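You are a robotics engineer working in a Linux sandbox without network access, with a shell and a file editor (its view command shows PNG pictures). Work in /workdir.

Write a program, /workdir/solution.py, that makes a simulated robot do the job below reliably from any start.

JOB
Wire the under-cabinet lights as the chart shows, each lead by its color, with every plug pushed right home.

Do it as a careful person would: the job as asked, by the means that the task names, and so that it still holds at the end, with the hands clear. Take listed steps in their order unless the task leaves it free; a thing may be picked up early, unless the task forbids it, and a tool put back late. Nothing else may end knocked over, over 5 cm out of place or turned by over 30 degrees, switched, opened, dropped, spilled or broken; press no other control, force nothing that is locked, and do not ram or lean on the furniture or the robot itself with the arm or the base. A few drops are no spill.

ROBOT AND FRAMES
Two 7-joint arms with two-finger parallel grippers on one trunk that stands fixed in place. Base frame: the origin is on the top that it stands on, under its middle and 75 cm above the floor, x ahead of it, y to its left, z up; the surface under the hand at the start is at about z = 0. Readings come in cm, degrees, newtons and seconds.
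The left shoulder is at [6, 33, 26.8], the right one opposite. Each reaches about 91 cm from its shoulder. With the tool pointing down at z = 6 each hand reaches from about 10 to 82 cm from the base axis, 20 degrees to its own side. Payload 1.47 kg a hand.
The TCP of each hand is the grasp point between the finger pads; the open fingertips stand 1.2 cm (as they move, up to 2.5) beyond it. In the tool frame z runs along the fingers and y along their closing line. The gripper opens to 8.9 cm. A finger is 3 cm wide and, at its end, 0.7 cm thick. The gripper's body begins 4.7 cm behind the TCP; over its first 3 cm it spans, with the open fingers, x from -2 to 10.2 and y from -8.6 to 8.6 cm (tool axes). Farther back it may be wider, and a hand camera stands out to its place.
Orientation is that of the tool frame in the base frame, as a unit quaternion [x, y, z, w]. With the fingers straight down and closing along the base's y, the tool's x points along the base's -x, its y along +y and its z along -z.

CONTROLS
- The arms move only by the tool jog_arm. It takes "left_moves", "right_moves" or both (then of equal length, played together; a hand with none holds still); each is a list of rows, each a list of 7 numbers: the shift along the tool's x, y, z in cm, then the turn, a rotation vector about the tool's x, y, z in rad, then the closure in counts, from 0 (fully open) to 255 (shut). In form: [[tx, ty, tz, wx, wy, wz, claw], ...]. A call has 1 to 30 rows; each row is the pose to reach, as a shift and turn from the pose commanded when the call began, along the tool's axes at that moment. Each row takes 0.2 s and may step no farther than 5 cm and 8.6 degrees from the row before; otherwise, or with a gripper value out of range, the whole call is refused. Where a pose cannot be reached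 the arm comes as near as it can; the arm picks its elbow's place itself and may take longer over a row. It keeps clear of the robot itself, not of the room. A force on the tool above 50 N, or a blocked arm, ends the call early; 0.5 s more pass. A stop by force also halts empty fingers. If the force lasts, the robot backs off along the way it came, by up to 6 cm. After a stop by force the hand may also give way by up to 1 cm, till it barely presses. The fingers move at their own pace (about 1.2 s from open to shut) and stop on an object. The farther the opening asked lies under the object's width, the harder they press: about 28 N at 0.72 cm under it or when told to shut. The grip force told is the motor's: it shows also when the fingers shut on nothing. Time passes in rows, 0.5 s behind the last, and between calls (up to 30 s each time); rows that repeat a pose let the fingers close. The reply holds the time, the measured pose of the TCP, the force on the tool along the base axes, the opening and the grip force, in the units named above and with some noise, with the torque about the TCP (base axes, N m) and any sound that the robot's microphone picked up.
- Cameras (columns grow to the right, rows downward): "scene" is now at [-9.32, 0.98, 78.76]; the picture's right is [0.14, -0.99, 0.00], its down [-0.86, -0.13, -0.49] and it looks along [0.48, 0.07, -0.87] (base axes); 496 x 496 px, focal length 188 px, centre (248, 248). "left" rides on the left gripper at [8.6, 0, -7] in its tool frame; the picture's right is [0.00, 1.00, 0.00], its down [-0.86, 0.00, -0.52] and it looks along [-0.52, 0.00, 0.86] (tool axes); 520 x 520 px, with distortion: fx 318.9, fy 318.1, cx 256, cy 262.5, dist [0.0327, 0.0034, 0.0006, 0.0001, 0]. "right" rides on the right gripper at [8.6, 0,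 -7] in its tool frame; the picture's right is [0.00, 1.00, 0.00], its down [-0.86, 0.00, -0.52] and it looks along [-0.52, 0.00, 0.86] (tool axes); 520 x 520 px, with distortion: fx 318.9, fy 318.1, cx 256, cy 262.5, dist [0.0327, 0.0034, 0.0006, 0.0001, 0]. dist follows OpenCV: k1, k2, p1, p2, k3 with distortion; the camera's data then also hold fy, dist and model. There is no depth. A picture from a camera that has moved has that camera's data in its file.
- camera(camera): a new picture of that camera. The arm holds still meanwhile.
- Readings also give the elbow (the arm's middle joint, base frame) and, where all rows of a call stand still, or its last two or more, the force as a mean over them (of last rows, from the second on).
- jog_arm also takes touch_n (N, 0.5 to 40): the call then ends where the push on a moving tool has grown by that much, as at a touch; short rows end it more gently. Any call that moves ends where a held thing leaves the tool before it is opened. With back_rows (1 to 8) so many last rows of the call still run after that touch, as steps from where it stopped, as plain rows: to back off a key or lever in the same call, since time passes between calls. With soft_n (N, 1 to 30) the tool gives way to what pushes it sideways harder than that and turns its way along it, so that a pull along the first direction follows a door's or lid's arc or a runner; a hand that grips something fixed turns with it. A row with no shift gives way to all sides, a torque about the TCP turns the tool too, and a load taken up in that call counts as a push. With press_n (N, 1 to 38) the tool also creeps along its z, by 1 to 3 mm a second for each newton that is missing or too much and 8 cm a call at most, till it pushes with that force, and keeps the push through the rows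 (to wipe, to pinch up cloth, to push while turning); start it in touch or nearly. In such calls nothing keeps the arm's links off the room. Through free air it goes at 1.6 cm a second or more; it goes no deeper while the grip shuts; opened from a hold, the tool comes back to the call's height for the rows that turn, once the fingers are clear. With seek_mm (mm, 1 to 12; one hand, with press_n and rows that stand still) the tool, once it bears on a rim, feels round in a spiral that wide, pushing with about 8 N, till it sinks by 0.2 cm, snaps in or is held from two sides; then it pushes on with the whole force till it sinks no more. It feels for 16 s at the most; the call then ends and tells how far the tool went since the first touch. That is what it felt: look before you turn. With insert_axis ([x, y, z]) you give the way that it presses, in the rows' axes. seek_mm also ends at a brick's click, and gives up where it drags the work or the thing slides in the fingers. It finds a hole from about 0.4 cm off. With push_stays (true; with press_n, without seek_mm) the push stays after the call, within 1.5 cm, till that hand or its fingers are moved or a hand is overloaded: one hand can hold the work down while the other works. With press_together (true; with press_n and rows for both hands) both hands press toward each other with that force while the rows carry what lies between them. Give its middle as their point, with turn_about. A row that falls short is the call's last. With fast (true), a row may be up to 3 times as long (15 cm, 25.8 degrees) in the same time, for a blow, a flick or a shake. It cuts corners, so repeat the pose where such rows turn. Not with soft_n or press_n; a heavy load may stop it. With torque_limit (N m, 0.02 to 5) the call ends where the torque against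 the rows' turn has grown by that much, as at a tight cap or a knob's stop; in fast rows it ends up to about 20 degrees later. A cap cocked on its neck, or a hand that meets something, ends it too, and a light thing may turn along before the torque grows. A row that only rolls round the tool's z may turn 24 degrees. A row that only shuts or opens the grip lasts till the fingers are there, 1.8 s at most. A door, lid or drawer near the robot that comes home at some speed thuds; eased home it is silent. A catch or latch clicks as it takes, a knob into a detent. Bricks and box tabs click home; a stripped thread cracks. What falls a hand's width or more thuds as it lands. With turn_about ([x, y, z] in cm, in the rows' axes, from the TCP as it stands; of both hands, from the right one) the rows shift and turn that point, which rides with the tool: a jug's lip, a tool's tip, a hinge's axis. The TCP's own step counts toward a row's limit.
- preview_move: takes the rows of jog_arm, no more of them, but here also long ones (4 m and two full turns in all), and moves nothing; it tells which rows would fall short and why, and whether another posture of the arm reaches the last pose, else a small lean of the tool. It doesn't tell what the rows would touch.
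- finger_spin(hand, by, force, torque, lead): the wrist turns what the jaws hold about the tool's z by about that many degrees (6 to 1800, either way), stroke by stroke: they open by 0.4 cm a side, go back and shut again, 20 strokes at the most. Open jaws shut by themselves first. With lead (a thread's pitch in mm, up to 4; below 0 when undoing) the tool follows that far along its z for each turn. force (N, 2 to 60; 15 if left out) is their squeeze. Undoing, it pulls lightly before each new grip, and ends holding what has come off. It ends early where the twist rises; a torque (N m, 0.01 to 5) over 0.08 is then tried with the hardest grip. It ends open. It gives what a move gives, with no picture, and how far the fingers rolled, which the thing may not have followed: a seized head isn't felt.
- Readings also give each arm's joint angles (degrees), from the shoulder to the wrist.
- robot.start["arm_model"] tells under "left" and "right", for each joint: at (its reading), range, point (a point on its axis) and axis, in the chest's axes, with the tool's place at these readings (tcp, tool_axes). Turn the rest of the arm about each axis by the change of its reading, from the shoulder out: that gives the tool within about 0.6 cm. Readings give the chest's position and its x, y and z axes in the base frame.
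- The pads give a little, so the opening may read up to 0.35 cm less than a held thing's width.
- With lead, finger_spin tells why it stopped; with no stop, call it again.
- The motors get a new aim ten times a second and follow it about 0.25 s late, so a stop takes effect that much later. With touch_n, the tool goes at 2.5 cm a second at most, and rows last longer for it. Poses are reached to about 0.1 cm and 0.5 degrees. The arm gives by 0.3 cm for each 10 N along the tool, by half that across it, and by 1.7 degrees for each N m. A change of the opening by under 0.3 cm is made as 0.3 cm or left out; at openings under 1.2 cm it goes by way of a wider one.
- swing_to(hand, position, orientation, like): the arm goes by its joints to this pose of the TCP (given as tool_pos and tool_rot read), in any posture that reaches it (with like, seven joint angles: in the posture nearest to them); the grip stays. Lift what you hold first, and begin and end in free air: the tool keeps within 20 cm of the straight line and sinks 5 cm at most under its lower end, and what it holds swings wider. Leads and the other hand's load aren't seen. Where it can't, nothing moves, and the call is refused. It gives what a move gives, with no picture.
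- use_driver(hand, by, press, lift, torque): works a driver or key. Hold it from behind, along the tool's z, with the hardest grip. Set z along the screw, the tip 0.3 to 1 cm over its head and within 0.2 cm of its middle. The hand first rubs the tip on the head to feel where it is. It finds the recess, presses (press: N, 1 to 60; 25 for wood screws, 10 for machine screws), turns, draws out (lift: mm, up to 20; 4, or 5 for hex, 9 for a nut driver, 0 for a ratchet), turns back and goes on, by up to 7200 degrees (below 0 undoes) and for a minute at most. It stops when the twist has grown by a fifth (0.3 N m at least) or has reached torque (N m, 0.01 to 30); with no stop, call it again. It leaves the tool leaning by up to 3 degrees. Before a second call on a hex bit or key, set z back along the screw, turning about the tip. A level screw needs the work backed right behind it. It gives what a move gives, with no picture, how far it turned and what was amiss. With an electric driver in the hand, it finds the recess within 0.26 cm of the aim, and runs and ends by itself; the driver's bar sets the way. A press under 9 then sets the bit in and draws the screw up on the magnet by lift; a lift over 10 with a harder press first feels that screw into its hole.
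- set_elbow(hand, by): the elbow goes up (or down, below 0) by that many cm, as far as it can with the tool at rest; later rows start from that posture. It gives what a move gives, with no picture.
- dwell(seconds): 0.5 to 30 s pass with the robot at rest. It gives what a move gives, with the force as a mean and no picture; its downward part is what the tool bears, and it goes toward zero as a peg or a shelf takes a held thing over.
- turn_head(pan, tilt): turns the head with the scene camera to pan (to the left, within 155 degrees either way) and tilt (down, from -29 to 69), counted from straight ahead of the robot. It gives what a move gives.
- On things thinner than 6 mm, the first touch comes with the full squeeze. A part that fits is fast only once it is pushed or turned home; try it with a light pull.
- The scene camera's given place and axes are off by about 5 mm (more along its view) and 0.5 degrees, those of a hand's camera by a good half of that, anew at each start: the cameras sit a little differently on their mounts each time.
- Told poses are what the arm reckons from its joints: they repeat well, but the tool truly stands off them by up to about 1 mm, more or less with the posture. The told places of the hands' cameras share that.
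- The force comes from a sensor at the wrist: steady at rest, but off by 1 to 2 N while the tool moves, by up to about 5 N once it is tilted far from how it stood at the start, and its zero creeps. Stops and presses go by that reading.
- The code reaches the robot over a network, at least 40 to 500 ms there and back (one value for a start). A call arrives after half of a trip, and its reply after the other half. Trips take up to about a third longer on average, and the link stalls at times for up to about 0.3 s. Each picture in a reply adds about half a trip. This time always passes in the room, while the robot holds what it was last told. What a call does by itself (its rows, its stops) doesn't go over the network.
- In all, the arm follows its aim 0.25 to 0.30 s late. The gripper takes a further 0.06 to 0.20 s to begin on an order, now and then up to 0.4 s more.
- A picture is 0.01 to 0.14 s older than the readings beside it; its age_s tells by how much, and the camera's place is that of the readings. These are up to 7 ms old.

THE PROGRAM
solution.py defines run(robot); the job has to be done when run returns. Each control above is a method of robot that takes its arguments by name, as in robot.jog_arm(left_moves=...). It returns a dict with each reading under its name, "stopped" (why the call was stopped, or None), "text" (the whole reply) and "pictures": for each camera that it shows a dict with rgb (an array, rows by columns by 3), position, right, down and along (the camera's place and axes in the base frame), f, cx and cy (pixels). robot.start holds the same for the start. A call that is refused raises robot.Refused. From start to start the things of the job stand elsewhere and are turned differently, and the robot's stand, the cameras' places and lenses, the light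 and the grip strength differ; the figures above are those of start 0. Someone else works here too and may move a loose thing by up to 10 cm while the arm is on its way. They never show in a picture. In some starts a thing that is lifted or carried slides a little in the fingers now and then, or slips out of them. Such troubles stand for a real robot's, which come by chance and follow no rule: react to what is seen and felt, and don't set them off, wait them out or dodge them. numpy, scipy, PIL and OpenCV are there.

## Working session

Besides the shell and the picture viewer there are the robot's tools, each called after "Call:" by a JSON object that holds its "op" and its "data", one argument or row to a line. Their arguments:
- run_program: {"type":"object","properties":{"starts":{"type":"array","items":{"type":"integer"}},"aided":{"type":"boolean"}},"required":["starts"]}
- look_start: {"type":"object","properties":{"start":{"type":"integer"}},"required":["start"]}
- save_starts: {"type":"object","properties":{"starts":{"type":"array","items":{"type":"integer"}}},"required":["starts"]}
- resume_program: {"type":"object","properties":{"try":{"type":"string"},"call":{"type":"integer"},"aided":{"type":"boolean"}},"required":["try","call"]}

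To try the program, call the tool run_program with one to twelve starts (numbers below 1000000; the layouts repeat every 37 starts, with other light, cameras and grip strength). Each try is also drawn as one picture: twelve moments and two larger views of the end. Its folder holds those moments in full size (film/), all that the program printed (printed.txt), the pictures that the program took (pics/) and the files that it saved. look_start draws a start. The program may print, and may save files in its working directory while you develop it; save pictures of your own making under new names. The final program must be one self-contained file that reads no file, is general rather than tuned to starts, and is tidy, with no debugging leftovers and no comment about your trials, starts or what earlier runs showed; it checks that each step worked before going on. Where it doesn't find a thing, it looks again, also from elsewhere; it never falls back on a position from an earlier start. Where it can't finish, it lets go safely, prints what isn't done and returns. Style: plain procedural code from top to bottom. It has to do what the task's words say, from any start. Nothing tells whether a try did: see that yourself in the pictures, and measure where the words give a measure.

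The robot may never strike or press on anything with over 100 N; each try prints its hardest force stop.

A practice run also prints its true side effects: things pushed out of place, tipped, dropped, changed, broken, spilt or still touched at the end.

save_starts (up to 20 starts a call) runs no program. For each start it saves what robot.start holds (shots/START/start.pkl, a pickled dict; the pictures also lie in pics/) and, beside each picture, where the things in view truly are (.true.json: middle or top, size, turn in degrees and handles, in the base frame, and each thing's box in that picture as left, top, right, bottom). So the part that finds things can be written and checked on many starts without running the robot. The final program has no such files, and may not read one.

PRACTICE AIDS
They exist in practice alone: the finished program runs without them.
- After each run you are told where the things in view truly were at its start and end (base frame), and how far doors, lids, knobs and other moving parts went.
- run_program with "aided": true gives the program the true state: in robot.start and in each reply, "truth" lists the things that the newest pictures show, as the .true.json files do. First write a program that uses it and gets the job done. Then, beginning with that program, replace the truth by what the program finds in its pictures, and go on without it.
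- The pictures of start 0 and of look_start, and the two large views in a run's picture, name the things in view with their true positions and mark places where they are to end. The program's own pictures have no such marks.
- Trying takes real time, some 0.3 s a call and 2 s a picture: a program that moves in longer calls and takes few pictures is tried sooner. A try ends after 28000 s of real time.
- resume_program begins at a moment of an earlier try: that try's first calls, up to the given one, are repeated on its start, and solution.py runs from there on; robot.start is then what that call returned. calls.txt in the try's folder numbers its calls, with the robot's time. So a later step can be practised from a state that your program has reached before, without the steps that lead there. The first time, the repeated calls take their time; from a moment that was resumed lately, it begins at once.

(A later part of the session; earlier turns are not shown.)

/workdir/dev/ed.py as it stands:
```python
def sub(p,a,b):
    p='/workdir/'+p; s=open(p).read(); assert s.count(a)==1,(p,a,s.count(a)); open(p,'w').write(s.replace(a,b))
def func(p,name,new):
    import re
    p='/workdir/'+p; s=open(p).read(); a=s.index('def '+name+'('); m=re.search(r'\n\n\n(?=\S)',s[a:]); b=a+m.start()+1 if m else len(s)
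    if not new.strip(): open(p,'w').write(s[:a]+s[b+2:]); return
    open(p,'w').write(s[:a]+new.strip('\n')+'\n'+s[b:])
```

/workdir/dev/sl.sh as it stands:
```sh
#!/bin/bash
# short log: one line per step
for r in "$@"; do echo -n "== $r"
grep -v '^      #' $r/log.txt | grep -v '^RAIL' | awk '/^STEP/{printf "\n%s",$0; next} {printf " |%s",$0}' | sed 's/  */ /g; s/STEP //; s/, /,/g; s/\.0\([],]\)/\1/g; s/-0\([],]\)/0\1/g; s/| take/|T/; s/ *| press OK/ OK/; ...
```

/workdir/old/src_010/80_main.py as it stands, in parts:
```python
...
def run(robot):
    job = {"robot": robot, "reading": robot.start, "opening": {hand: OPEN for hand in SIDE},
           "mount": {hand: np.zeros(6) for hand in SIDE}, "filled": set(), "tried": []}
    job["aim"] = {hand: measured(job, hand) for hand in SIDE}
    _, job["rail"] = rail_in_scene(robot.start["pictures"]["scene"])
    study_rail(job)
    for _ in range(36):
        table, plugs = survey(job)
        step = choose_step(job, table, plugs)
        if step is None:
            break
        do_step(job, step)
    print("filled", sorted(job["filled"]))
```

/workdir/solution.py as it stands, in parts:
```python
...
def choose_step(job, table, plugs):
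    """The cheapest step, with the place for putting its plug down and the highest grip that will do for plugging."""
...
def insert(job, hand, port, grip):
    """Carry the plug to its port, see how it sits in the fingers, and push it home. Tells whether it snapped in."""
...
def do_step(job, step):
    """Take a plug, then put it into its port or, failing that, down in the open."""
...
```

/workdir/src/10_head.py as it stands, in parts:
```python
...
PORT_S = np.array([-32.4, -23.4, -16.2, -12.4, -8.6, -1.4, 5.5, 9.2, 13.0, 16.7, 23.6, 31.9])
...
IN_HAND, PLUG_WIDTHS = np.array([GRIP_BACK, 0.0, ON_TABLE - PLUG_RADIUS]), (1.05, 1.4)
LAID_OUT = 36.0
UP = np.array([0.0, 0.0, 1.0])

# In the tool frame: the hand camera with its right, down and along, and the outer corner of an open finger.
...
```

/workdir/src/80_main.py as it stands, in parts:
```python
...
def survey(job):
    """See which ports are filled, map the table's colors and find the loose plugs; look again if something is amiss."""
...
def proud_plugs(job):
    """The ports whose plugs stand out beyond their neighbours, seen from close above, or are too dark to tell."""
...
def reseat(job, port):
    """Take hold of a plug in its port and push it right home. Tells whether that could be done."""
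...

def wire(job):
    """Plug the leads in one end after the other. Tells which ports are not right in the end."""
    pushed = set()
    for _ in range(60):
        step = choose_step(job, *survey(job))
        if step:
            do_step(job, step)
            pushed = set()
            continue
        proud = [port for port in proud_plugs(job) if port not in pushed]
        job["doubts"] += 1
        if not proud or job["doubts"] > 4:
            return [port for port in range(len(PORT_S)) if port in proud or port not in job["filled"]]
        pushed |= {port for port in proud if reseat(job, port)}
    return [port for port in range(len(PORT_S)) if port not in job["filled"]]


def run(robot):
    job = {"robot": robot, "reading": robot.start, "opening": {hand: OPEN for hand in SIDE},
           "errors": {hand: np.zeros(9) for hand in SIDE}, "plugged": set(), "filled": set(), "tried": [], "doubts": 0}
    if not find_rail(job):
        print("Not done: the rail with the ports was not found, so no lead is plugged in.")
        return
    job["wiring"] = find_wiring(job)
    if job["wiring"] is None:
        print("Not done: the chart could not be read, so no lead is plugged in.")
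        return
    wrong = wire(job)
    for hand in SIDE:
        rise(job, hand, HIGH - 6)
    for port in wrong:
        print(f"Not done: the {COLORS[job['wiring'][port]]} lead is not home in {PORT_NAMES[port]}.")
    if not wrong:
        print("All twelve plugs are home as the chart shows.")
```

Call:
{"op": "run_program", "data": {
  "starts": [20,23,1,2,4,5,6,7],
  "aided": true
}}

```text
start 20: the program ran to its end; ended at 1359 s after 509 calls; force stops 0; side effects: none; picture: runs/015_start20/film.png
truly, at the start (base frame, cm): black lead middle [51.8, 15.0, 0.2]; black plug middle [72.6, 11.5, 0.6], turned -99.0 degrees; black plug middle [31.0, 18.4, 0.6], turned 81.0 degrees; yellow lead middle [43.9, 13.1, 0.2]; yellow plug middle [64.8, 10.1, 0.6], turned -98.0 degrees; yellow plug middle [23.0, 16.0, 0.6], turned 82.0 degrees; red lead middle [63.7, 6.5, 0.2]; red plug middle [84.7, 4.9, 0.6], turned -94.0 degrees; red plug middle [42.7, 8.1, 0.6], turned 86.0 degrees; green lead middle [49.7, 4.0, 0.2]; green plug middle [70.8, 3.1, 0.6], turned -92.0 degrees; green plug middle [28.7, 4.8, 0.6], turned 88.0 degrees; blue lead middle [60.0, -5.7, 0.2]; blue plug middle [81.0, -5.6, 0.6], turned -90.0 degrees; blue plug middle [38.9, -5.7, 0.6], turned 90.0 degrees; purple lead middle [49.9, -2.1, 0.2]
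truly, at the end (base frame, cm): red lead middle [52.4, 4.4, 1.9]; red plug middle [45.6, -6.2, 4.2], turned -180.0 degrees; green lead middle [49.4, 4.0, 1.7]; green plug middle [52.5, -6.2, 4.2], turned -180.0 degrees; green plug middle [41.9, -6.2, 4.2], turned 180.0 degrees; blue lead middle [30.8, 4.0, 2.2]; blue plug middle [38.1, -6.1, 4.2], turned -1.0 degrees; blue plug middle [27.5, -6.2, 4.2], turned -177.0 degrees; purple lead middle [28.3, 4.0, 2.0]; purple plug middle [19.2, -6.1, 4.2], turned -178.0 degrees; purple plug middle [34.4, -6.2, 4.2], turned 180.0 degrees; wiring chart middle [58.4, -28.4, 13.3], turned 179.0 degrees
All twelve plugs are home as the chart shows.
steps 22 none 0 failed 3

start 23: the program ran to its end; ended at 1718 s after 605 calls; force stops 0; side effects: none; picture: runs/015_start23/film.png
truly, at the start (base frame, cm): black lead middle [47.9, 18.1, 0.2]; black plug middle [68.6, 14.1, 0.6], turned -101.0 degrees; black plug middle [27.2, 22.1, 0.6], turned 79.0 degrees; yellow lead middle [41.9, 8.5, 0.2]; yellow plug middle [63.0, 9.1, 0.6], turned -88.0 degrees; yellow plug middle [20.9, 7.9, 0.6], turned 92.0 degrees; red lead middle [52.6, 11.8, 0.2]; red plug middle [73.4, 9.0, 0.6], turned -98.0 degrees; red plug middle [31.7, 14.6, 0.6], turned 82.0 degrees; green lead middle [45.3, 3.4, 0.2]; green plug middle [66.4, 3.8, 0.6], turned -89.0 degrees; green plug middle [24.2, 3.0, 0.6], turned 91.0 degrees; blue lead middle [60.5, 1.3, 0.2]; blue plug middle [81.6, 1.2, 0.6], turned -90.0 degrees; blue plug middle [39.4, 1.5, 0.6], turned 90.0 degrees; purple lead middle [39.9, -1.2, 0.2]
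truly, at the end (base frame, cm): red lead middle [52.5, 4.4, 1.8]; red plug middle [45.6, -6.1, 4.2], turned -180.0 degrees; green lead middle [48.9, 4.0, 1.9]; green plug middle [52.5, -6.1, 4.2], turned 179.0 degrees; green plug middle [41.9, -6.2, 4.2], turned -179.0 degrees; blue lead middle [36.3, 1.7, 2.7]; blue plug middle [27.5, -6.1, 4.2], turned -179.0 degrees; blue plug middle [38.1, -6.1, 4.3], turned -180.0 degrees; purple lead middle [28.4, 3.8, 1.7]; purple plug middle [19.2, -6.2, 4.2], turned -179.0 degrees; purple plug middle [34.4, -6.1, 4.2], turned -179.0 degrees; wiring chart middle [60.0, -27.1, 13.3], turned -179.0 degrees
All twelve plugs are home as the chart shows.
steps 27 none 0 failed 6

start 1: the program ran to its end; ended at 1280 s after 484 calls; force stops 0; side effects: none; picture: runs/015_start1/film.png
truly, at the start (base frame, cm): black lead middle [16.1, -3.1, 0.3]; black plug middle [11.5, 17.4, 0.6], turned 15.0 degrees; black plug middle [21.4, -23.5, 0.7], turned -160.0 degrees; yellow lead middle [20.5, -10.6, 0.2]; yellow plug middle [23.8, 10.1, 0.6], turned -9.0 degrees; yellow plug middle [17.1, -31.4, 0.6], turned 172.0 degrees; red lead middle [26.3, -3.5, 0.2]; red plug middle [24.2, 17.5, 0.6], turned 6.0 degrees; red plug middle [28.4, -24.5, 0.6], turned -174.0 degrees; green lead middle [35.3, -12.3, 0.2]; green plug middle [41.4, 7.8, 0.6], turned -17.0 degrees; green plug middle [28.9, -32.3, 0.6], turned 164.0 degrees; blue lead middle [32.0, 4.0, 0.2]; blue plug middle [32.9, 25.1, 0.6], turned 0.0 degrees; blue plug middle [31.4, -17.0, 0.6], turned -177.0 degrees; purple lead middle [34.2, -6.5, 0.5]
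truly, at the end (base frame, cm): black lead middle [30.4, 14.6, 1.8]; black plug middle [41.2, 8.5, 4.2], turned -90.0 degrees; yellow lead middle [30.9, 20.8, 1.8]; yellow plug middle [41.2, 28.5, 4.2], turned -90.0 degrees; yellow plug middle [41.2, 12.3, 4.2], turned -90.0 degrees; red lead middle [30.5, -2.6, 2.1]; red plug middle [41.2, -9.4, 4.2], turned -90.0 degrees; red plug middle [41.2, 4.7, 4.2], turned -89.0 degrees; green lead middle [30.4, -7.8, 2.0]; green plug middle [41.2, -2.5, 4.2], turned -90.0 degrees; green plug middle [41.2, -13.1, 4.2], turned -90.0 degrees; blue lead middle [30.3, -22.5, 2.0]; blue plug middle [41.2, -16.9, 4.3], turned -89.0 degrees; blue plug middle [41.1, -27.5, 4.2], turned -91.0 degrees; purple lead middle [30.8, -27.2, 2.3]; purple plug middle [41.1, -35.8, 4.2], turned -92.0 degrees
All twelve plugs are home as the chart shows.
steps 22 none 0 failed 0

start 2: the program ran to its end; ended at 1277 s after 432 calls; force stops 0; side effects: none; picture: runs/015_start2/film.png
truly, at the start (base frame, cm): black lead middle [21.3, 15.8, 0.3]; yellow lead middle [21.0, 5.6, 0.2]; red lead middle [35.7, 12.3, 0.3]; red plug middle [29.3, 32.3, 0.6], turned 15.0 degrees; red plug middle [40.5, -7.9, 0.6], turned 176.0 degrees; green lead middle [33.2, 7.2, 0.4]; green plug middle [37.5, 27.8, 0.6], turned -11.0 degrees; blue lead middle [31.3, -0.9, 0.2]; blue plug middle [34.1, 19.9, 0.6], turned -14.0 degrees; purple lead middle [39.4, -2.1, 0.2]; purple plug middle [40.8, 18.8, 0.6], turned 0.0 degrees; purple plug middle [37.3, -23.0, 0.6], turned 177.0 degrees; wiring chart middle [63.9, 2.8, 13.3], turned -92.0 degrees
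truly, at the end (base frame, cm): black lead middle [35.6, 28.5, 2.1]; black plug middle [41.2, 18.5, 4.2], turned -90.0 degrees; yellow lead middle [30.9, 30.4, 3.0]; yellow plug middle [41.2, 22.3, 4.2], turned -90.0 degrees; red lead middle [30.5, 7.7, 2.0]; red plug middle [41.2, 14.7, 4.2], turned -90.0 degrees; red plug middle [41.2, 0.6, 4.2], turned -90.0 degrees; green lead middle [31.9, -0.3, 2.2]; green plug middle [41.2, 7.5, 4.2], turned -90.0 degrees; green plug middle [41.2, -3.1, 4.2], turned -90.0 degrees; blue lead middle [31.4, -11.7, 2.0]; blue plug middle [41.2, -6.9, 4.2], turned -90.0 degrees; blue plug middle [41.2, -17.4, 4.2], turned -92.0 degrees; purple lead middle [31.1, -16.7, 1.8]; purple plug middle [41.2, -10.6, 4.2], turned -90.0 degrees; purple plug middle [41.2, -25.8, 4.2], turned -90.0 degrees
All twelve plugs are home as the chart shows.
steps 19 none 0 failed 0

start 4: the program ran to its end; ended at 1126 s after 424 calls; force stops 0; side effects: none; picture: runs/015_start4/film.png
truly, at the start (base frame, cm): black lead middle [17.5, 0.2, 0.2]; black plug middle [22.0, 20.8, 0.6], turned -12.0 degrees; black plug middle [13.0, -20.4, 0.6], turned 168.0 degrees; yellow lead middle [23.2, -12.1, 0.2]; yellow plug middle [23.1, 9.0, 0.6], turned 0.0 degrees; yellow plug middle [23.3, -33.1, 0.6], turned -180.0 degrees; red lead middle [29.3, 7.5, 0.2]; red plug middle [29.8, 28.6, 0.6], turned -1.0 degrees; green lead middle [34.7, -7.5, 0.2]; green plug middle [41.4, 12.4, 0.6], turned -20.0 degrees; green plug middle [28.6, -27.7, 0.6], turned 162.0 degrees; blue lead middle [37.5, -2.1, 0.3]; blue plug middle [37.1, 18.8, 0.6], turned -11.0 degrees; blue plug middle [39.7, -23.0, 0.6], turned -177.0 degrees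; purple lead middle [34.7, -14.7, 0.5]; purple plug middle [37.7, 6.2, 0.6], turned -5.0 degrees
truly, at the end (base frame, cm): black lead middle [30.4, 14.2, 1.8]; black plug middle [41.2, 8.5, 4.2], turned -90.0 degrees; yellow lead middle [30.8, 20.7, 1.8]; yellow plug middle [41.2, 12.3, 4.3], turned -92.0 degrees; red lead middle [30.5, -2.8, 2.0]; red plug middle [41.2, -9.4, 4.3], turned -90.0 degrees; red plug middle [41.2, 4.7, 4.2], turned -90.0 degrees; green lead middle [34.2, -11.1, 2.7]; green plug middle [41.2, -13.1, 4.2], turned -90.0 degrees; green plug middle [41.2, -2.5, 4.2], turned -90.0 degrees; blue lead middle [30.4, -24.5, 2.9]; blue plug middle [41.1, -27.5, 4.2], turned -90.0 degrees; blue plug middle [41.1, -17.0, 4.2], turned -88.0 degrees; purple lead middle [30.7, -27.2, 2.0]; purple plug middle [41.2, -20.6, 4.2], turned -90.0 degrees; purple plug middle [41.2, -35.8, 4.2], turned -90.0 degrees
All twelve plugs are home as the chart shows.
steps 18 none 0 failed 1

start 5: the program ran to its end; ended at 1399 s after 487 calls; force stops 0; side effects: none; picture: runs/015_start5/film.png
truly, at the start (base frame, cm): black lead middle [19.6, 7.6, 0.2]; black plug middle [21.0, 28.6, 0.6], turned -4.0 degrees; yellow lead middle [21.5, -11.2, 0.2]; yellow plug middle [25.7, 9.5, 0.6], turned -11.0 degrees; yellow plug middle [17.4, -31.9, 0.6], turned 169.0 degrees; red lead middle [31.8, 13.5, 0.2]; red plug middle [35.2, 34.3, 0.6], turned -9.0 degrees; red plug middle [28.3, -7.3, 0.6], turned 171.0 degrees; green lead middle [33.3, -17.5, 0.2]; green plug middle [30.9, 3.4, 0.6], turned 4.0 degrees; green plug middle [36.1, -38.4, 0.6], turned -173.0 degrees; blue lead middle [37.5, 0.8, 0.2]; blue plug middle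 [34.4, 21.6, 0.6], turned 6.0 degrees; blue plug middle [41.3, -19.9, 0.6], turned -169.0 degrees; purple lead middle [39.5, -8.9, 0.3]; purple plug middle [37.5, 11.7, 0.6], turned 20.0 degrees
truly, at the end (base frame, cm): black lead middle [30.4, 14.2, 1.8]; black plug middle [41.2, 8.5, 4.2], turned -90.0 degrees; yellow lead middle [30.9, 20.3, 1.8]; yellow plug middle [41.2, 12.3, 4.2], turned -90.0 degrees; red lead middle [30.6, -2.0, 2.1]; red plug middle [41.2, -9.4, 4.2], turned -90.0 degrees; red plug middle [41.2, 4.7, 4.2], turned -90.0 degrees; green lead middle [30.6, -6.8, 1.7]; green plug middle [41.2, -2.5, 4.2], turned -90.0 degrees; green plug middle [41.2, -13.1, 4.2], turned -90.0 degrees; blue lead middle [31.1, -23.1, 2.0]; blue plug middle [41.2, -16.9, 4.2], turned -90.0 degrees; blue plug middle [41.2, -27.5, 4.2], turned -89.0 degrees; purple lead middle [30.8, -28.6, 2.6]; purple plug middle [41.2, -20.6, 4.2], turned -90.0 degrees; purple plug middle [41.1, -35.8, 4.1], turned -90.0 degrees
All twelve plugs are home as the chart shows.
steps 21 none 0 failed 1

start 6: the program ran to its end; ended at 1315 s after 501 calls; force stops 0; side effects: none; picture: runs/015_start6/film.png
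truly, at the start (base frame, cm): black lead middle [22.5, 8.6, 0.2]; black plug middle [22.3, 29.7, 0.6], turned 1.0 degrees; black plug middle [22.8, -12.5, 0.6], turned -179.0 degrees; yellow lead middle [19.1, -3.0, 0.2]; yellow plug middle [17.2, 18.0, 0.6], turned 5.0 degrees; red lead middle [28.2, 1.2, 0.3]; red plug middle [27.8, 22.0, 0.6], turned 12.0 degrees; red plug middle [27.5, -19.6, 0.6], turned -173.0 degrees; green lead middle [27.7, -4.9, 0.2]; green plug middle [23.2, 15.5, 0.6], turned 6.0 degrees; green plug middle [31.8, -25.5, 0.6], turned -170.0 degrees; blue lead middle [40.7, -3.0, 0.2]; blue plug middle [39.6, 18.1, 0.6], turned 3.0 degrees; blue plug middle [41.7, -24.0, 0.6], turned -177.0 degrees; purple lead middle [35.2, -5.1, 0.2]; purple plug middle [32.0, 15.7, 0.6], turned 9.0 degrees
truly, at the end (base frame, cm): black lead middle [30.4, 14.4, 1.8]; black plug middle [41.2, 8.5, 4.2], turned -90.0 degrees; yellow lead middle [30.7, 20.3, 1.8]; yellow plug middle [41.2, 12.3, 4.2], turned -90.0 degrees; red lead middle [30.6, -2.0, 2.0]; red plug middle [41.2, -9.4, 4.2], turned -90.0 degrees; red plug middle [41.2, 4.7, 4.2], turned -89.0 degrees; green lead middle [30.5, -8.0, 1.8]; green plug middle [41.2, -2.5, 4.2], turned -89.0 degrees; green plug middle [41.2, -13.1, 4.2], turned -90.0 degrees; blue lead middle [37.6, -22.4, 2.1]; blue plug middle [41.1, -17.0, 4.2], turned 91.0 degrees; blue plug middle [41.1, -27.5, 4.2], turned -92.0 degrees; purple lead middle [31.5, -25.7, 1.8]; purple plug middle [41.1, -35.8, 4.2], turned -91.0 degrees; purple plug middle [41.2, -20.6, 4.2], turned -89.0 degrees
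All twelve plugs are home as the chart shows.
steps 23 none 0 failed 0

start 7: the program ran to its end; ended at 1055 s after 382 calls; force stops 0; side effects: none; picture: runs/015_start7/film.png
truly, at the start (base frame, cm): black lead middle [22.5, 1.2, 0.2]; black plug middle [23.8, 22.2, 0.6], turned -3.0 degrees; black plug middle [21.1, -19.8, 0.6], turned 175.0 degrees; yellow lead middle [24.9, -15.4, 0.2]; yellow plug middle [28.3, 5.4, 0.6], turned -9.0 degrees; yellow plug middle [21.5, -36.2, 0.6], turned 173.0 degrees; red lead middle [24.2, -5.9, 0.2]; red plug middle [27.9, 14.8, 0.6], turned -11.0 degrees; red plug middle [20.8, -26.6, 0.6], turned 172.0 degrees; green lead middle [32.1, -12.0, 0.2]; green plug middle [32.0, 9.1, 0.6], turned 1.0 degrees; green plug middle [32.5, -33.0, 0.6], turned -179.0 degrees; blue lead middle [36.4, -4.4, 0.2]; blue plug middle [40.3, 15.5, 0.6], turned 8.0 degrees; blue plug middle [33.9, -24.4, 0.6], turned -170.0 degrees; purple lead middle [38.2, -11.1, 0.3]
truly, at the end (base frame, cm): black lead middle [30.4, 9.3, 1.7]; black plug middle [41.2, 14.5, 4.1], turned -91.0 degrees; black plug middle [41.2, 3.5, 4.1], turned -90.0 degrees; yellow lead middle [30.9, 15.8, 1.7]; yellow plug middle [41.2, 23.5, 4.2], turned -90.0 degrees; yellow plug middle [41.2, 7.3, 4.2], turned -90.0 degrees; red lead middle [30.5, -7.8, 2.1]; red plug middle [41.2, -14.4, 4.2], turned -90.0 degrees; green lead middle [30.6, -13.2, 1.8]; green plug middle [41.2, -18.1, 4.2], turned -90.0 degrees; blue lead middle [31.8, -24.9, 2.2]; blue plug middle [41.2, -32.5, 4.2], turned -90.0 degrees; blue plug middle [41.2, -21.9, 4.2], turned -89.0 degrees; purple lead middle [31.2, -31.1, 1.7]; purple plug middle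 [41.2, -25.6, 4.2], turned -90.0 degrees; purple plug middle [41.2, -40.8, 4.2], turned -90.0 degrees
All twelve plugs are home as the chart shows.
steps 16 none 0 failed 0
```

```bash
cd /workdir && bash dev/sl.sh runs/015_start20 runs/015_start23 runs/015_start6 runs/015_start1
```

```text
== runs/015_start20
28 p13 blue ends l [39,-6] -90 -> [34,10] |T 2.83 
44 p16 blue side l [35,12] 87 -> 10 L[54,18] |T 2.66 | shove 1.0 OK | @ [0,-2] -27
70 p21 purple cord r [34,-1] 0 -> [16,9] |T 2.62 0.28 
86 p24 blue side r [54,16] 15 -> 8 |T 2.99 | down [45,21]
102 p27 blue side r [45,21] 10 -> 8 |T 2.6 | shove 0.02 | press FAILED [13.02,-1.93,6.48] 1.2 |H [-0.1,-0.2] 6 true [-0.1,-0.2] 4 OK
133 p34 purple side l [51,1] -17 -> 11 L[43,21] |T 2.65 OK | @ [5,-3] -18
158 p39 purple side r [48,17] 30 -> 9 |T 2.99 | down [44,21]
174 p42 purple side r [44,20] 27 -> 9 |T 2.69 | shove 0.92 OK
196 p47 green side l [30,5] -174 -> 7 L[67,19] |T 2.59 OK | @ [0,0] -49
220 p52 green side l [66,19] -4 -> 5 |T 2.59 OK
241 p57 red side l [44,8] 175 -> 6 L[70,21] |T 3.07 | down [49,4]
257 p60 red side l [48,5] 178 -> 6 L[70,21] |T 2.67 OK | @ [-2,-1] -57
281 p65 red side l [67,19] -9 -> 4 |T 2.61 OK
302 p70 yellow side l [64,10] -7 -> 2 L[43,21] |T 2.6 OK | @ [-6,-3] 27
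327 p75 yellow side r [38,17] 159 -> 0 |T 2.95 | down [40,12]
344 p78 yellow side r [40,12] 174 -> 0 |T 2.64 OK
368 p83 black side r [32,18] 170 -> 3 L[36,17] |T 2.63 | lay_out FAILED | down [36,18]
389 p86 black side l [35,16] 127 -> 3 L[37,18] |T 2.6 OK | @ [-2,-1] 11
413 p91 black side r [35,17] 149 -> [40,18] |T 2.63 
429 p94 black side r [40,17] 149 -> 1 |T 2.6 | shove 0.05 | press FAILED [-22.75,-2.05,6.43] 1.2 OK
473 p105 check [1,3] [[16,20],[13,13,10],[13,16,13,15,16],[16,19,16,15]] | seated 1 | shove 0.09 | seated 3 1.2 | shove 0.07
508 p111 check [1,3] [[16,18],[13,15,13],[9,13,11,11,13],[13,16,14,14]]
== runs/015_start23
30 p13 purple side l [60,-1] 0 -> 11 L[42,22] |T 2.68 | shove 0.46 OK | @ [-2,0] -46
55 p18 purple side r [39,22] 5 -> 9 |T 2.99 | down [24,16]
71 p21 purple side r [25,16] -31 -> 9 |T 2.68 OK
92 p26 green side l [25,3] -180 -> 7 L[66,21] |T 2.55 OK | @ [0,0] -44
116 p31 green side l [65,21] 4 -> 5 |T 2.63 OK
137 p36 blue side l [40,1] -179 -> 10 L[50,22] |T 2.88 | down [47,3] | STOP 146 touch
153 p39 blue side l [43,2] 172 -> 10 L[50,22] |T 2.95 2.4 FAILED
164 p42 blue cord l [48,1] 352 -> [63,4] |T 2.66 0.28 
180 p45 blue side r [58,5] 168 -> 10 L[63,0] |T 2.99 | down [62,3]
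198 p48 blue side r [61,4] 156 -> 10 L[63,0] |T 3.33 0.92 FAILED
211 p51 blue cord l [65,2] 319 -> [46,3] |T 2.62 0.64 
227 p54 blue side l [65,1] 7 -> 10 L[50,22] |T 2.6 OK | @ [-4,-1] 20
252 p59 blue side r [46,20] 71 -> 8 |T 2.95 | press FAILED [13.54,-1.82,7.18] 0.0 | down [24,16]
273 p64 blue cord l [38,1] 274 -> [39,9] |T 2.85 0.24 
289 p67 blue side r [40,4] -73 -> 8 |T 2.64 |H [0.1,-0.1] 0 true [0.1,-0.1] -4 | shove 0.06 | press FAILED [13.13,-2.25,6.59] 1.2 | shove 0.04 | press FAILED [13.01,-2.1,6.66] 1.2 | down [48,3]
325 p74 blue side r [48,3] -30 -> 8 |T 2.64 |H [0,-0.1] -2 true [0.1,-0.2] -5 OK
346 p79 red side l [32,15] 171 -> 4 L[31,15] |T 2.59 OK | @ [3,1] 42
371 p84 red side l [35,16] -174 -> 6 |T 2.65 OK
392 p89 yellow side l [62,9] 2 -> 2 L[37,14] |T 2.6 OK | @ [-3,-3] 28
416 p94 yellow side r [34,11] 175 -> 0 |T 2.96 | down [38,14]
434 p97 yellow side r [38,14] 175 -> 0 |T 2.66 OK
458 p102 black side l [68,14] -10 -> 3 L[38,19] |T 2.57 OK | @ [-38,-15] -28
482 p107 black seated l [63,-5] -90 -> 3 L[38,19] | seated 3 | HEARD pop 488 OK | @ [-4,-3] 32
505 p111 black side r [34,17] 167 -> 1 |T 2.63 OK
540 p120 check [1,3,7] [[12,15],[9,8,7],[7,-13,9,8],[8,8,7]] | seated 1 2.4 FAILED | seated 3 | shove 0.01 | seated 7 1.24 | shove 0.31
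579 p126 check [1,3] [[14,14],[8,7,6],[5,6,7,8],[7,6,6]] | seated 1 | shove 0.05
604 p132 check [1,3] [[10,15],[10,11,12],[10,11,11,12],[5,4,6]]
== runs/015_start6
29 p14 blue ends l [40,18] 0 -> [32,27] |T 2.85 
46 p17 blue ends r [40,-12] 0 -> [32,-39] |T 2.67 4.43 
63 p20 blue side r [32,-38] -87 -> 10 L[28,6] |T 2.64 OK | @ [-2,0] 31
87 p25 blue side r [26,5] 142 -> 8 |T 2.98 | down [32,-39]
104 p28 blue seated l [40,-28] 0 -> 10 L[30,7] | seated 10 | HEARD pop 110 OK | @ [-2,-7] -93
127 p32 blue side r [28,0] 15 -> 8 |T 3.02 |H [0,-0.4] -16 true [0,-0.4] -19 OK
148 p37 purple side r [32,15] 99 -> 11 L[34,-1] |T 2.62 OK | @ [-2,-4] -45
172 p42 purple side r [31,-6] 57 -> 9 |T 2.99 | down [32,0]
188 p45 purple side r [33,0] 79 -> 9 |T 2.65 OK | MISSING 50
209 p50 red side r [28,22] 93 -> 6 L[30,25] |T 2.6 OK | @ [6,-1] -33
233 p55 red side l [36,23] 76 -> 4 |T 2.57 OK
254 p60 green side r [30,-24] -93 -> 7 L[30,21] |T 2.59 OK | @ [-1,-3] -36
278 p65 green side r [28,18] 72 -> 5 |T 2.6 OK
299 p70 yellow side l [24,-23] -69 -> 0 L[21,-2] |T 2.59 OK | @ [1,-4] 11
323 p75 yellow side l [22,-5] -112 -> 2 |T 2.95 | down [29,10]
339 p78 yellow side l [29,9] -68 -> 2 |T 2.6 OK
360 p83 black side l [23,-12] -90 -> 1 L[18,-9] |T 2.94 | down [18,-10]
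376 p86 black side l [18,-10] -92 -> 1 L[18,-9] |T 2.69 OK | @ [4,-5] 31
400 p91 black side l [23,-12] -98 -> [18,-9] |T 2.91 
416 p94 black side l [19,-9] -99 -> [20,-5] |T 2.71 
432 p97 black side l [20,-5] -96 -> 3 |T 2.63 OK
466 p106 check [1,3] [[14,16],[11,11,11],[-2,0,0,0,3],[5,1,0]] | seated 1 | shove 0.07 | seated 3 1.24 | shove 0.1
500 p112 check [1,3] [[16,19],[11,12,14],[-2,-1,1,-1,1],[2,0,-2]]
== runs/015_start1
30 p14 green side l [29,-32] -107 -> 7 L[28,21] |T 2.64 OK | @ [-2,-3] -34
54 p19 green seated l [40,-13] 0 -> 7 L[28,21] | seated 7 | HEARD pop 60 |H [0.3,-0.1] 0 true [0.3,-0.1] -3 OK | @ [2,0] -19
77 p23 green side r [30,20] 92 -> 5 |T 2.65 OK
98 p28 purple side r [36,-28] -74 -> 9 L[30,14] |T 2.62 OK | @ [1,0] -29
122 p33 purple side r [31,13] 79 -> 11 |T 3.0 | down [30,8]
139 p36 purple side r [30,8] 71 -> 11 |T 2.91 | down [30,14]
155 p39 purple side r [30,14] 79 -> [30,9] |T 2.69 
171 p42 purple side r [30,9] 71 -> [31,15] |T 2.96 
187 p45 purple side r [32,15] 83 -> 11 |T 2.93 OK
208 p50 blue side r [31,-16] -88 -> 10 L[30,7] |T 2.68 OK | @ [2,0] -31
232 p55 blue side r [32,6] 76 -> 8 |T 2.65 OK
253 p60 red side r [24,17] 96 -> 6 L[25,23] |T 2.59 OK | @ [2,1] -24
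277 p65 red side r [27,23] 93 -> 4 |T 2.6 OK
298 p70 yellow side l [24,9] 81 -> 0 L[21,-2] |T 2.6 OK | @ [1,4] 50
322 p75 yellow side l [22,3] -73 -> 2 |T 2.64 OK
343 p80 black cord l [22,-17] 267 -> [17,-12] |T 2.64 0.28 
359 p83 black cord r [18,-11] 77 -> [18,-4] |T 2.63 0.24 
375 p86 black side l [17,-9] -112 -> 1 L[20,-10] |T 2.62 OK | @ [4,-4] 34
399 p91 black side l [24,-12] -92 -> 3 |T 2.94 | down [18,-9]
415 p94 black side r [19,-9] -93 -> 3 |T 2.55 OK
449 p103 check [1,3] [[3,7],[4,5,6],[11,13,13,14,12],[9,8,8]] | seated 1 | shove 0.07 | seated 3 1.24 | shove 0.08
483 p109 check [1,3] [[-1,5],[5,4,5],[10,8,10,10],[12,8,8]]
```

View /workdir/runs/015_start6/film.png

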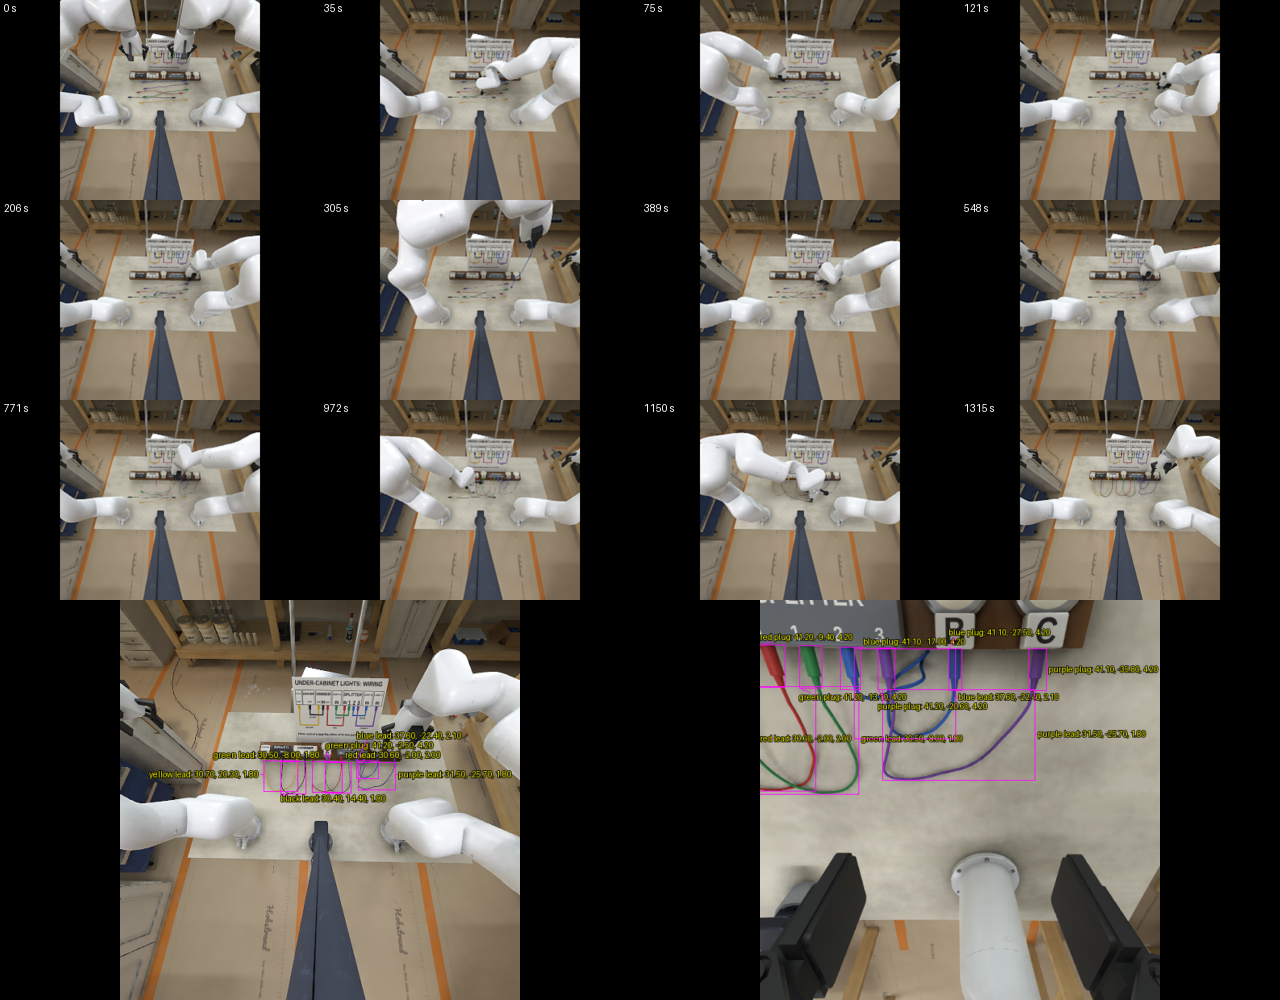

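```bash
cd /workdir && cat dev/ed.py && python - <<'E'
import sys; sys.path.insert(0,'dev')
from ed import *
func('src/80_main.py','wire','''def wire(job):
    """Plug the leads in one end after the other, then check them all. Tells which ports are not right in the end."""
    pushed, checks = set(), 0
    for _ in range(MOST_STEPS):
        step = choose_step(job, *survey(job))
        if step:
            do_step(job, step)
            pushed.clear()
            continue
        proud = set(proud_plugs(job)) - pushed
        checks += 1
        if checks == MOST_CHECKS or not proud and len(job["filled"]) == len(PORT_S):
            return proud | set(range(len(PORT_S))) - job["filled"]
        pushed |= {port for port in sorted(proud) if reseat(job, port)}
        job["tried"].clear()
    return set(range(len(PORT_S))) - job["filled"]
''')
sub('src/80_main.py',', "tried": [], "doubts": 0}',', "tried": []}')
sub('src/80_main.py','for port in wrong:','for port in sorted(wrong):')
sub('src/10_head.py','''LAID_OUT = 36.0
''','''LAID_OUT = 36.0
MOST_STEPS, MOST_CHECKS = 70, 6
''')
E
cat src/*.py dev/debug.py > solution.py && python -m py_compile solution.py && tail -45 src/80_main.py
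```

```text
def sub(p,a,b):
    p='/workdir/'+p; s=open(p).read(); assert s.count(a)==1,(p,a,s.count(a)); open(p,'w').write(s.replace(a,b))
def func(p,name,new):
    import re
    p='/workdir/'+p; s=open(p).read(); a=s.index('def '+name+'('); m=re.search(r'\n\n\n(?=\S)',s[a:]); b=a+m.start()+1 if m else len(s)
    if not new.strip(): open(p,'w').write(s[:a]+s[b+2:]); return
    open(p,'w').write(s[:a]+new.strip('\n')+'\n'+s[b:])
    """Take hold of a plug in its port and push it right home. Tells whether that could be done."""
    hand = min((hand for hand in SIDE if serves(job, hand, port)), key=lambda hand: span(port_place(job, port) - shoulder(hand)))
    park(job, other(hand))
    held = take_seated(job, hand, port)
    if held:
        shove(job, hand)
    let_go(job, hand)
    return held


def wire(job):
    """Plug the leads in one end after the other, then check them all. Tells which ports are not right in the end."""
    pushed, checks = set(), 0
    for _ in range(MOST_STEPS):
        step = choose_step(job, *survey(job))
        if step:
            do_step(job, step)
            pushed.clear()
            continue
        proud = set(proud_plugs(job)) - pushed
        checks += 1
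        if checks == MOST_CHECKS or not proud and len(job["filled"]) == len(PORT_S):
            return proud | set(range(len(PORT_S))) - job["filled"]
        pushed |= {port for port in sorted(proud) if reseat(job, port)}
        job["tried"].clear()
    return set(range(len(PORT_S))) - job["filled"]


def run(robot):
    job = {"robot": robot, "reading": robot.start, "opening": {hand: OPEN for hand in SIDE},
           "errors": {hand: np.zeros(9) for hand in SIDE}, "plugged": set(), "filled": set(), "tried": []}
    if not find_rail(job):
        print("Not done: the rail with the ports was not found, so no lead is plugged in.")
        return
    job["wiring"] = find_wiring(job)
    if job["wiring"] is None:
        print("Not done: the chart could not be read, so no lead is plugged in.")
        return
    wrong = wire(job)
    for hand in SIDE:
        rise(job, hand, HIGH - 6)
    for port in sorted(wrong):
        print(f"Not done: the {COLORS[job['wiring'][port]]} lead is not home in {PORT_NAMES[port]}.")
    if not wrong:
        print("All twelve plugs are home as the chart shows.")
```

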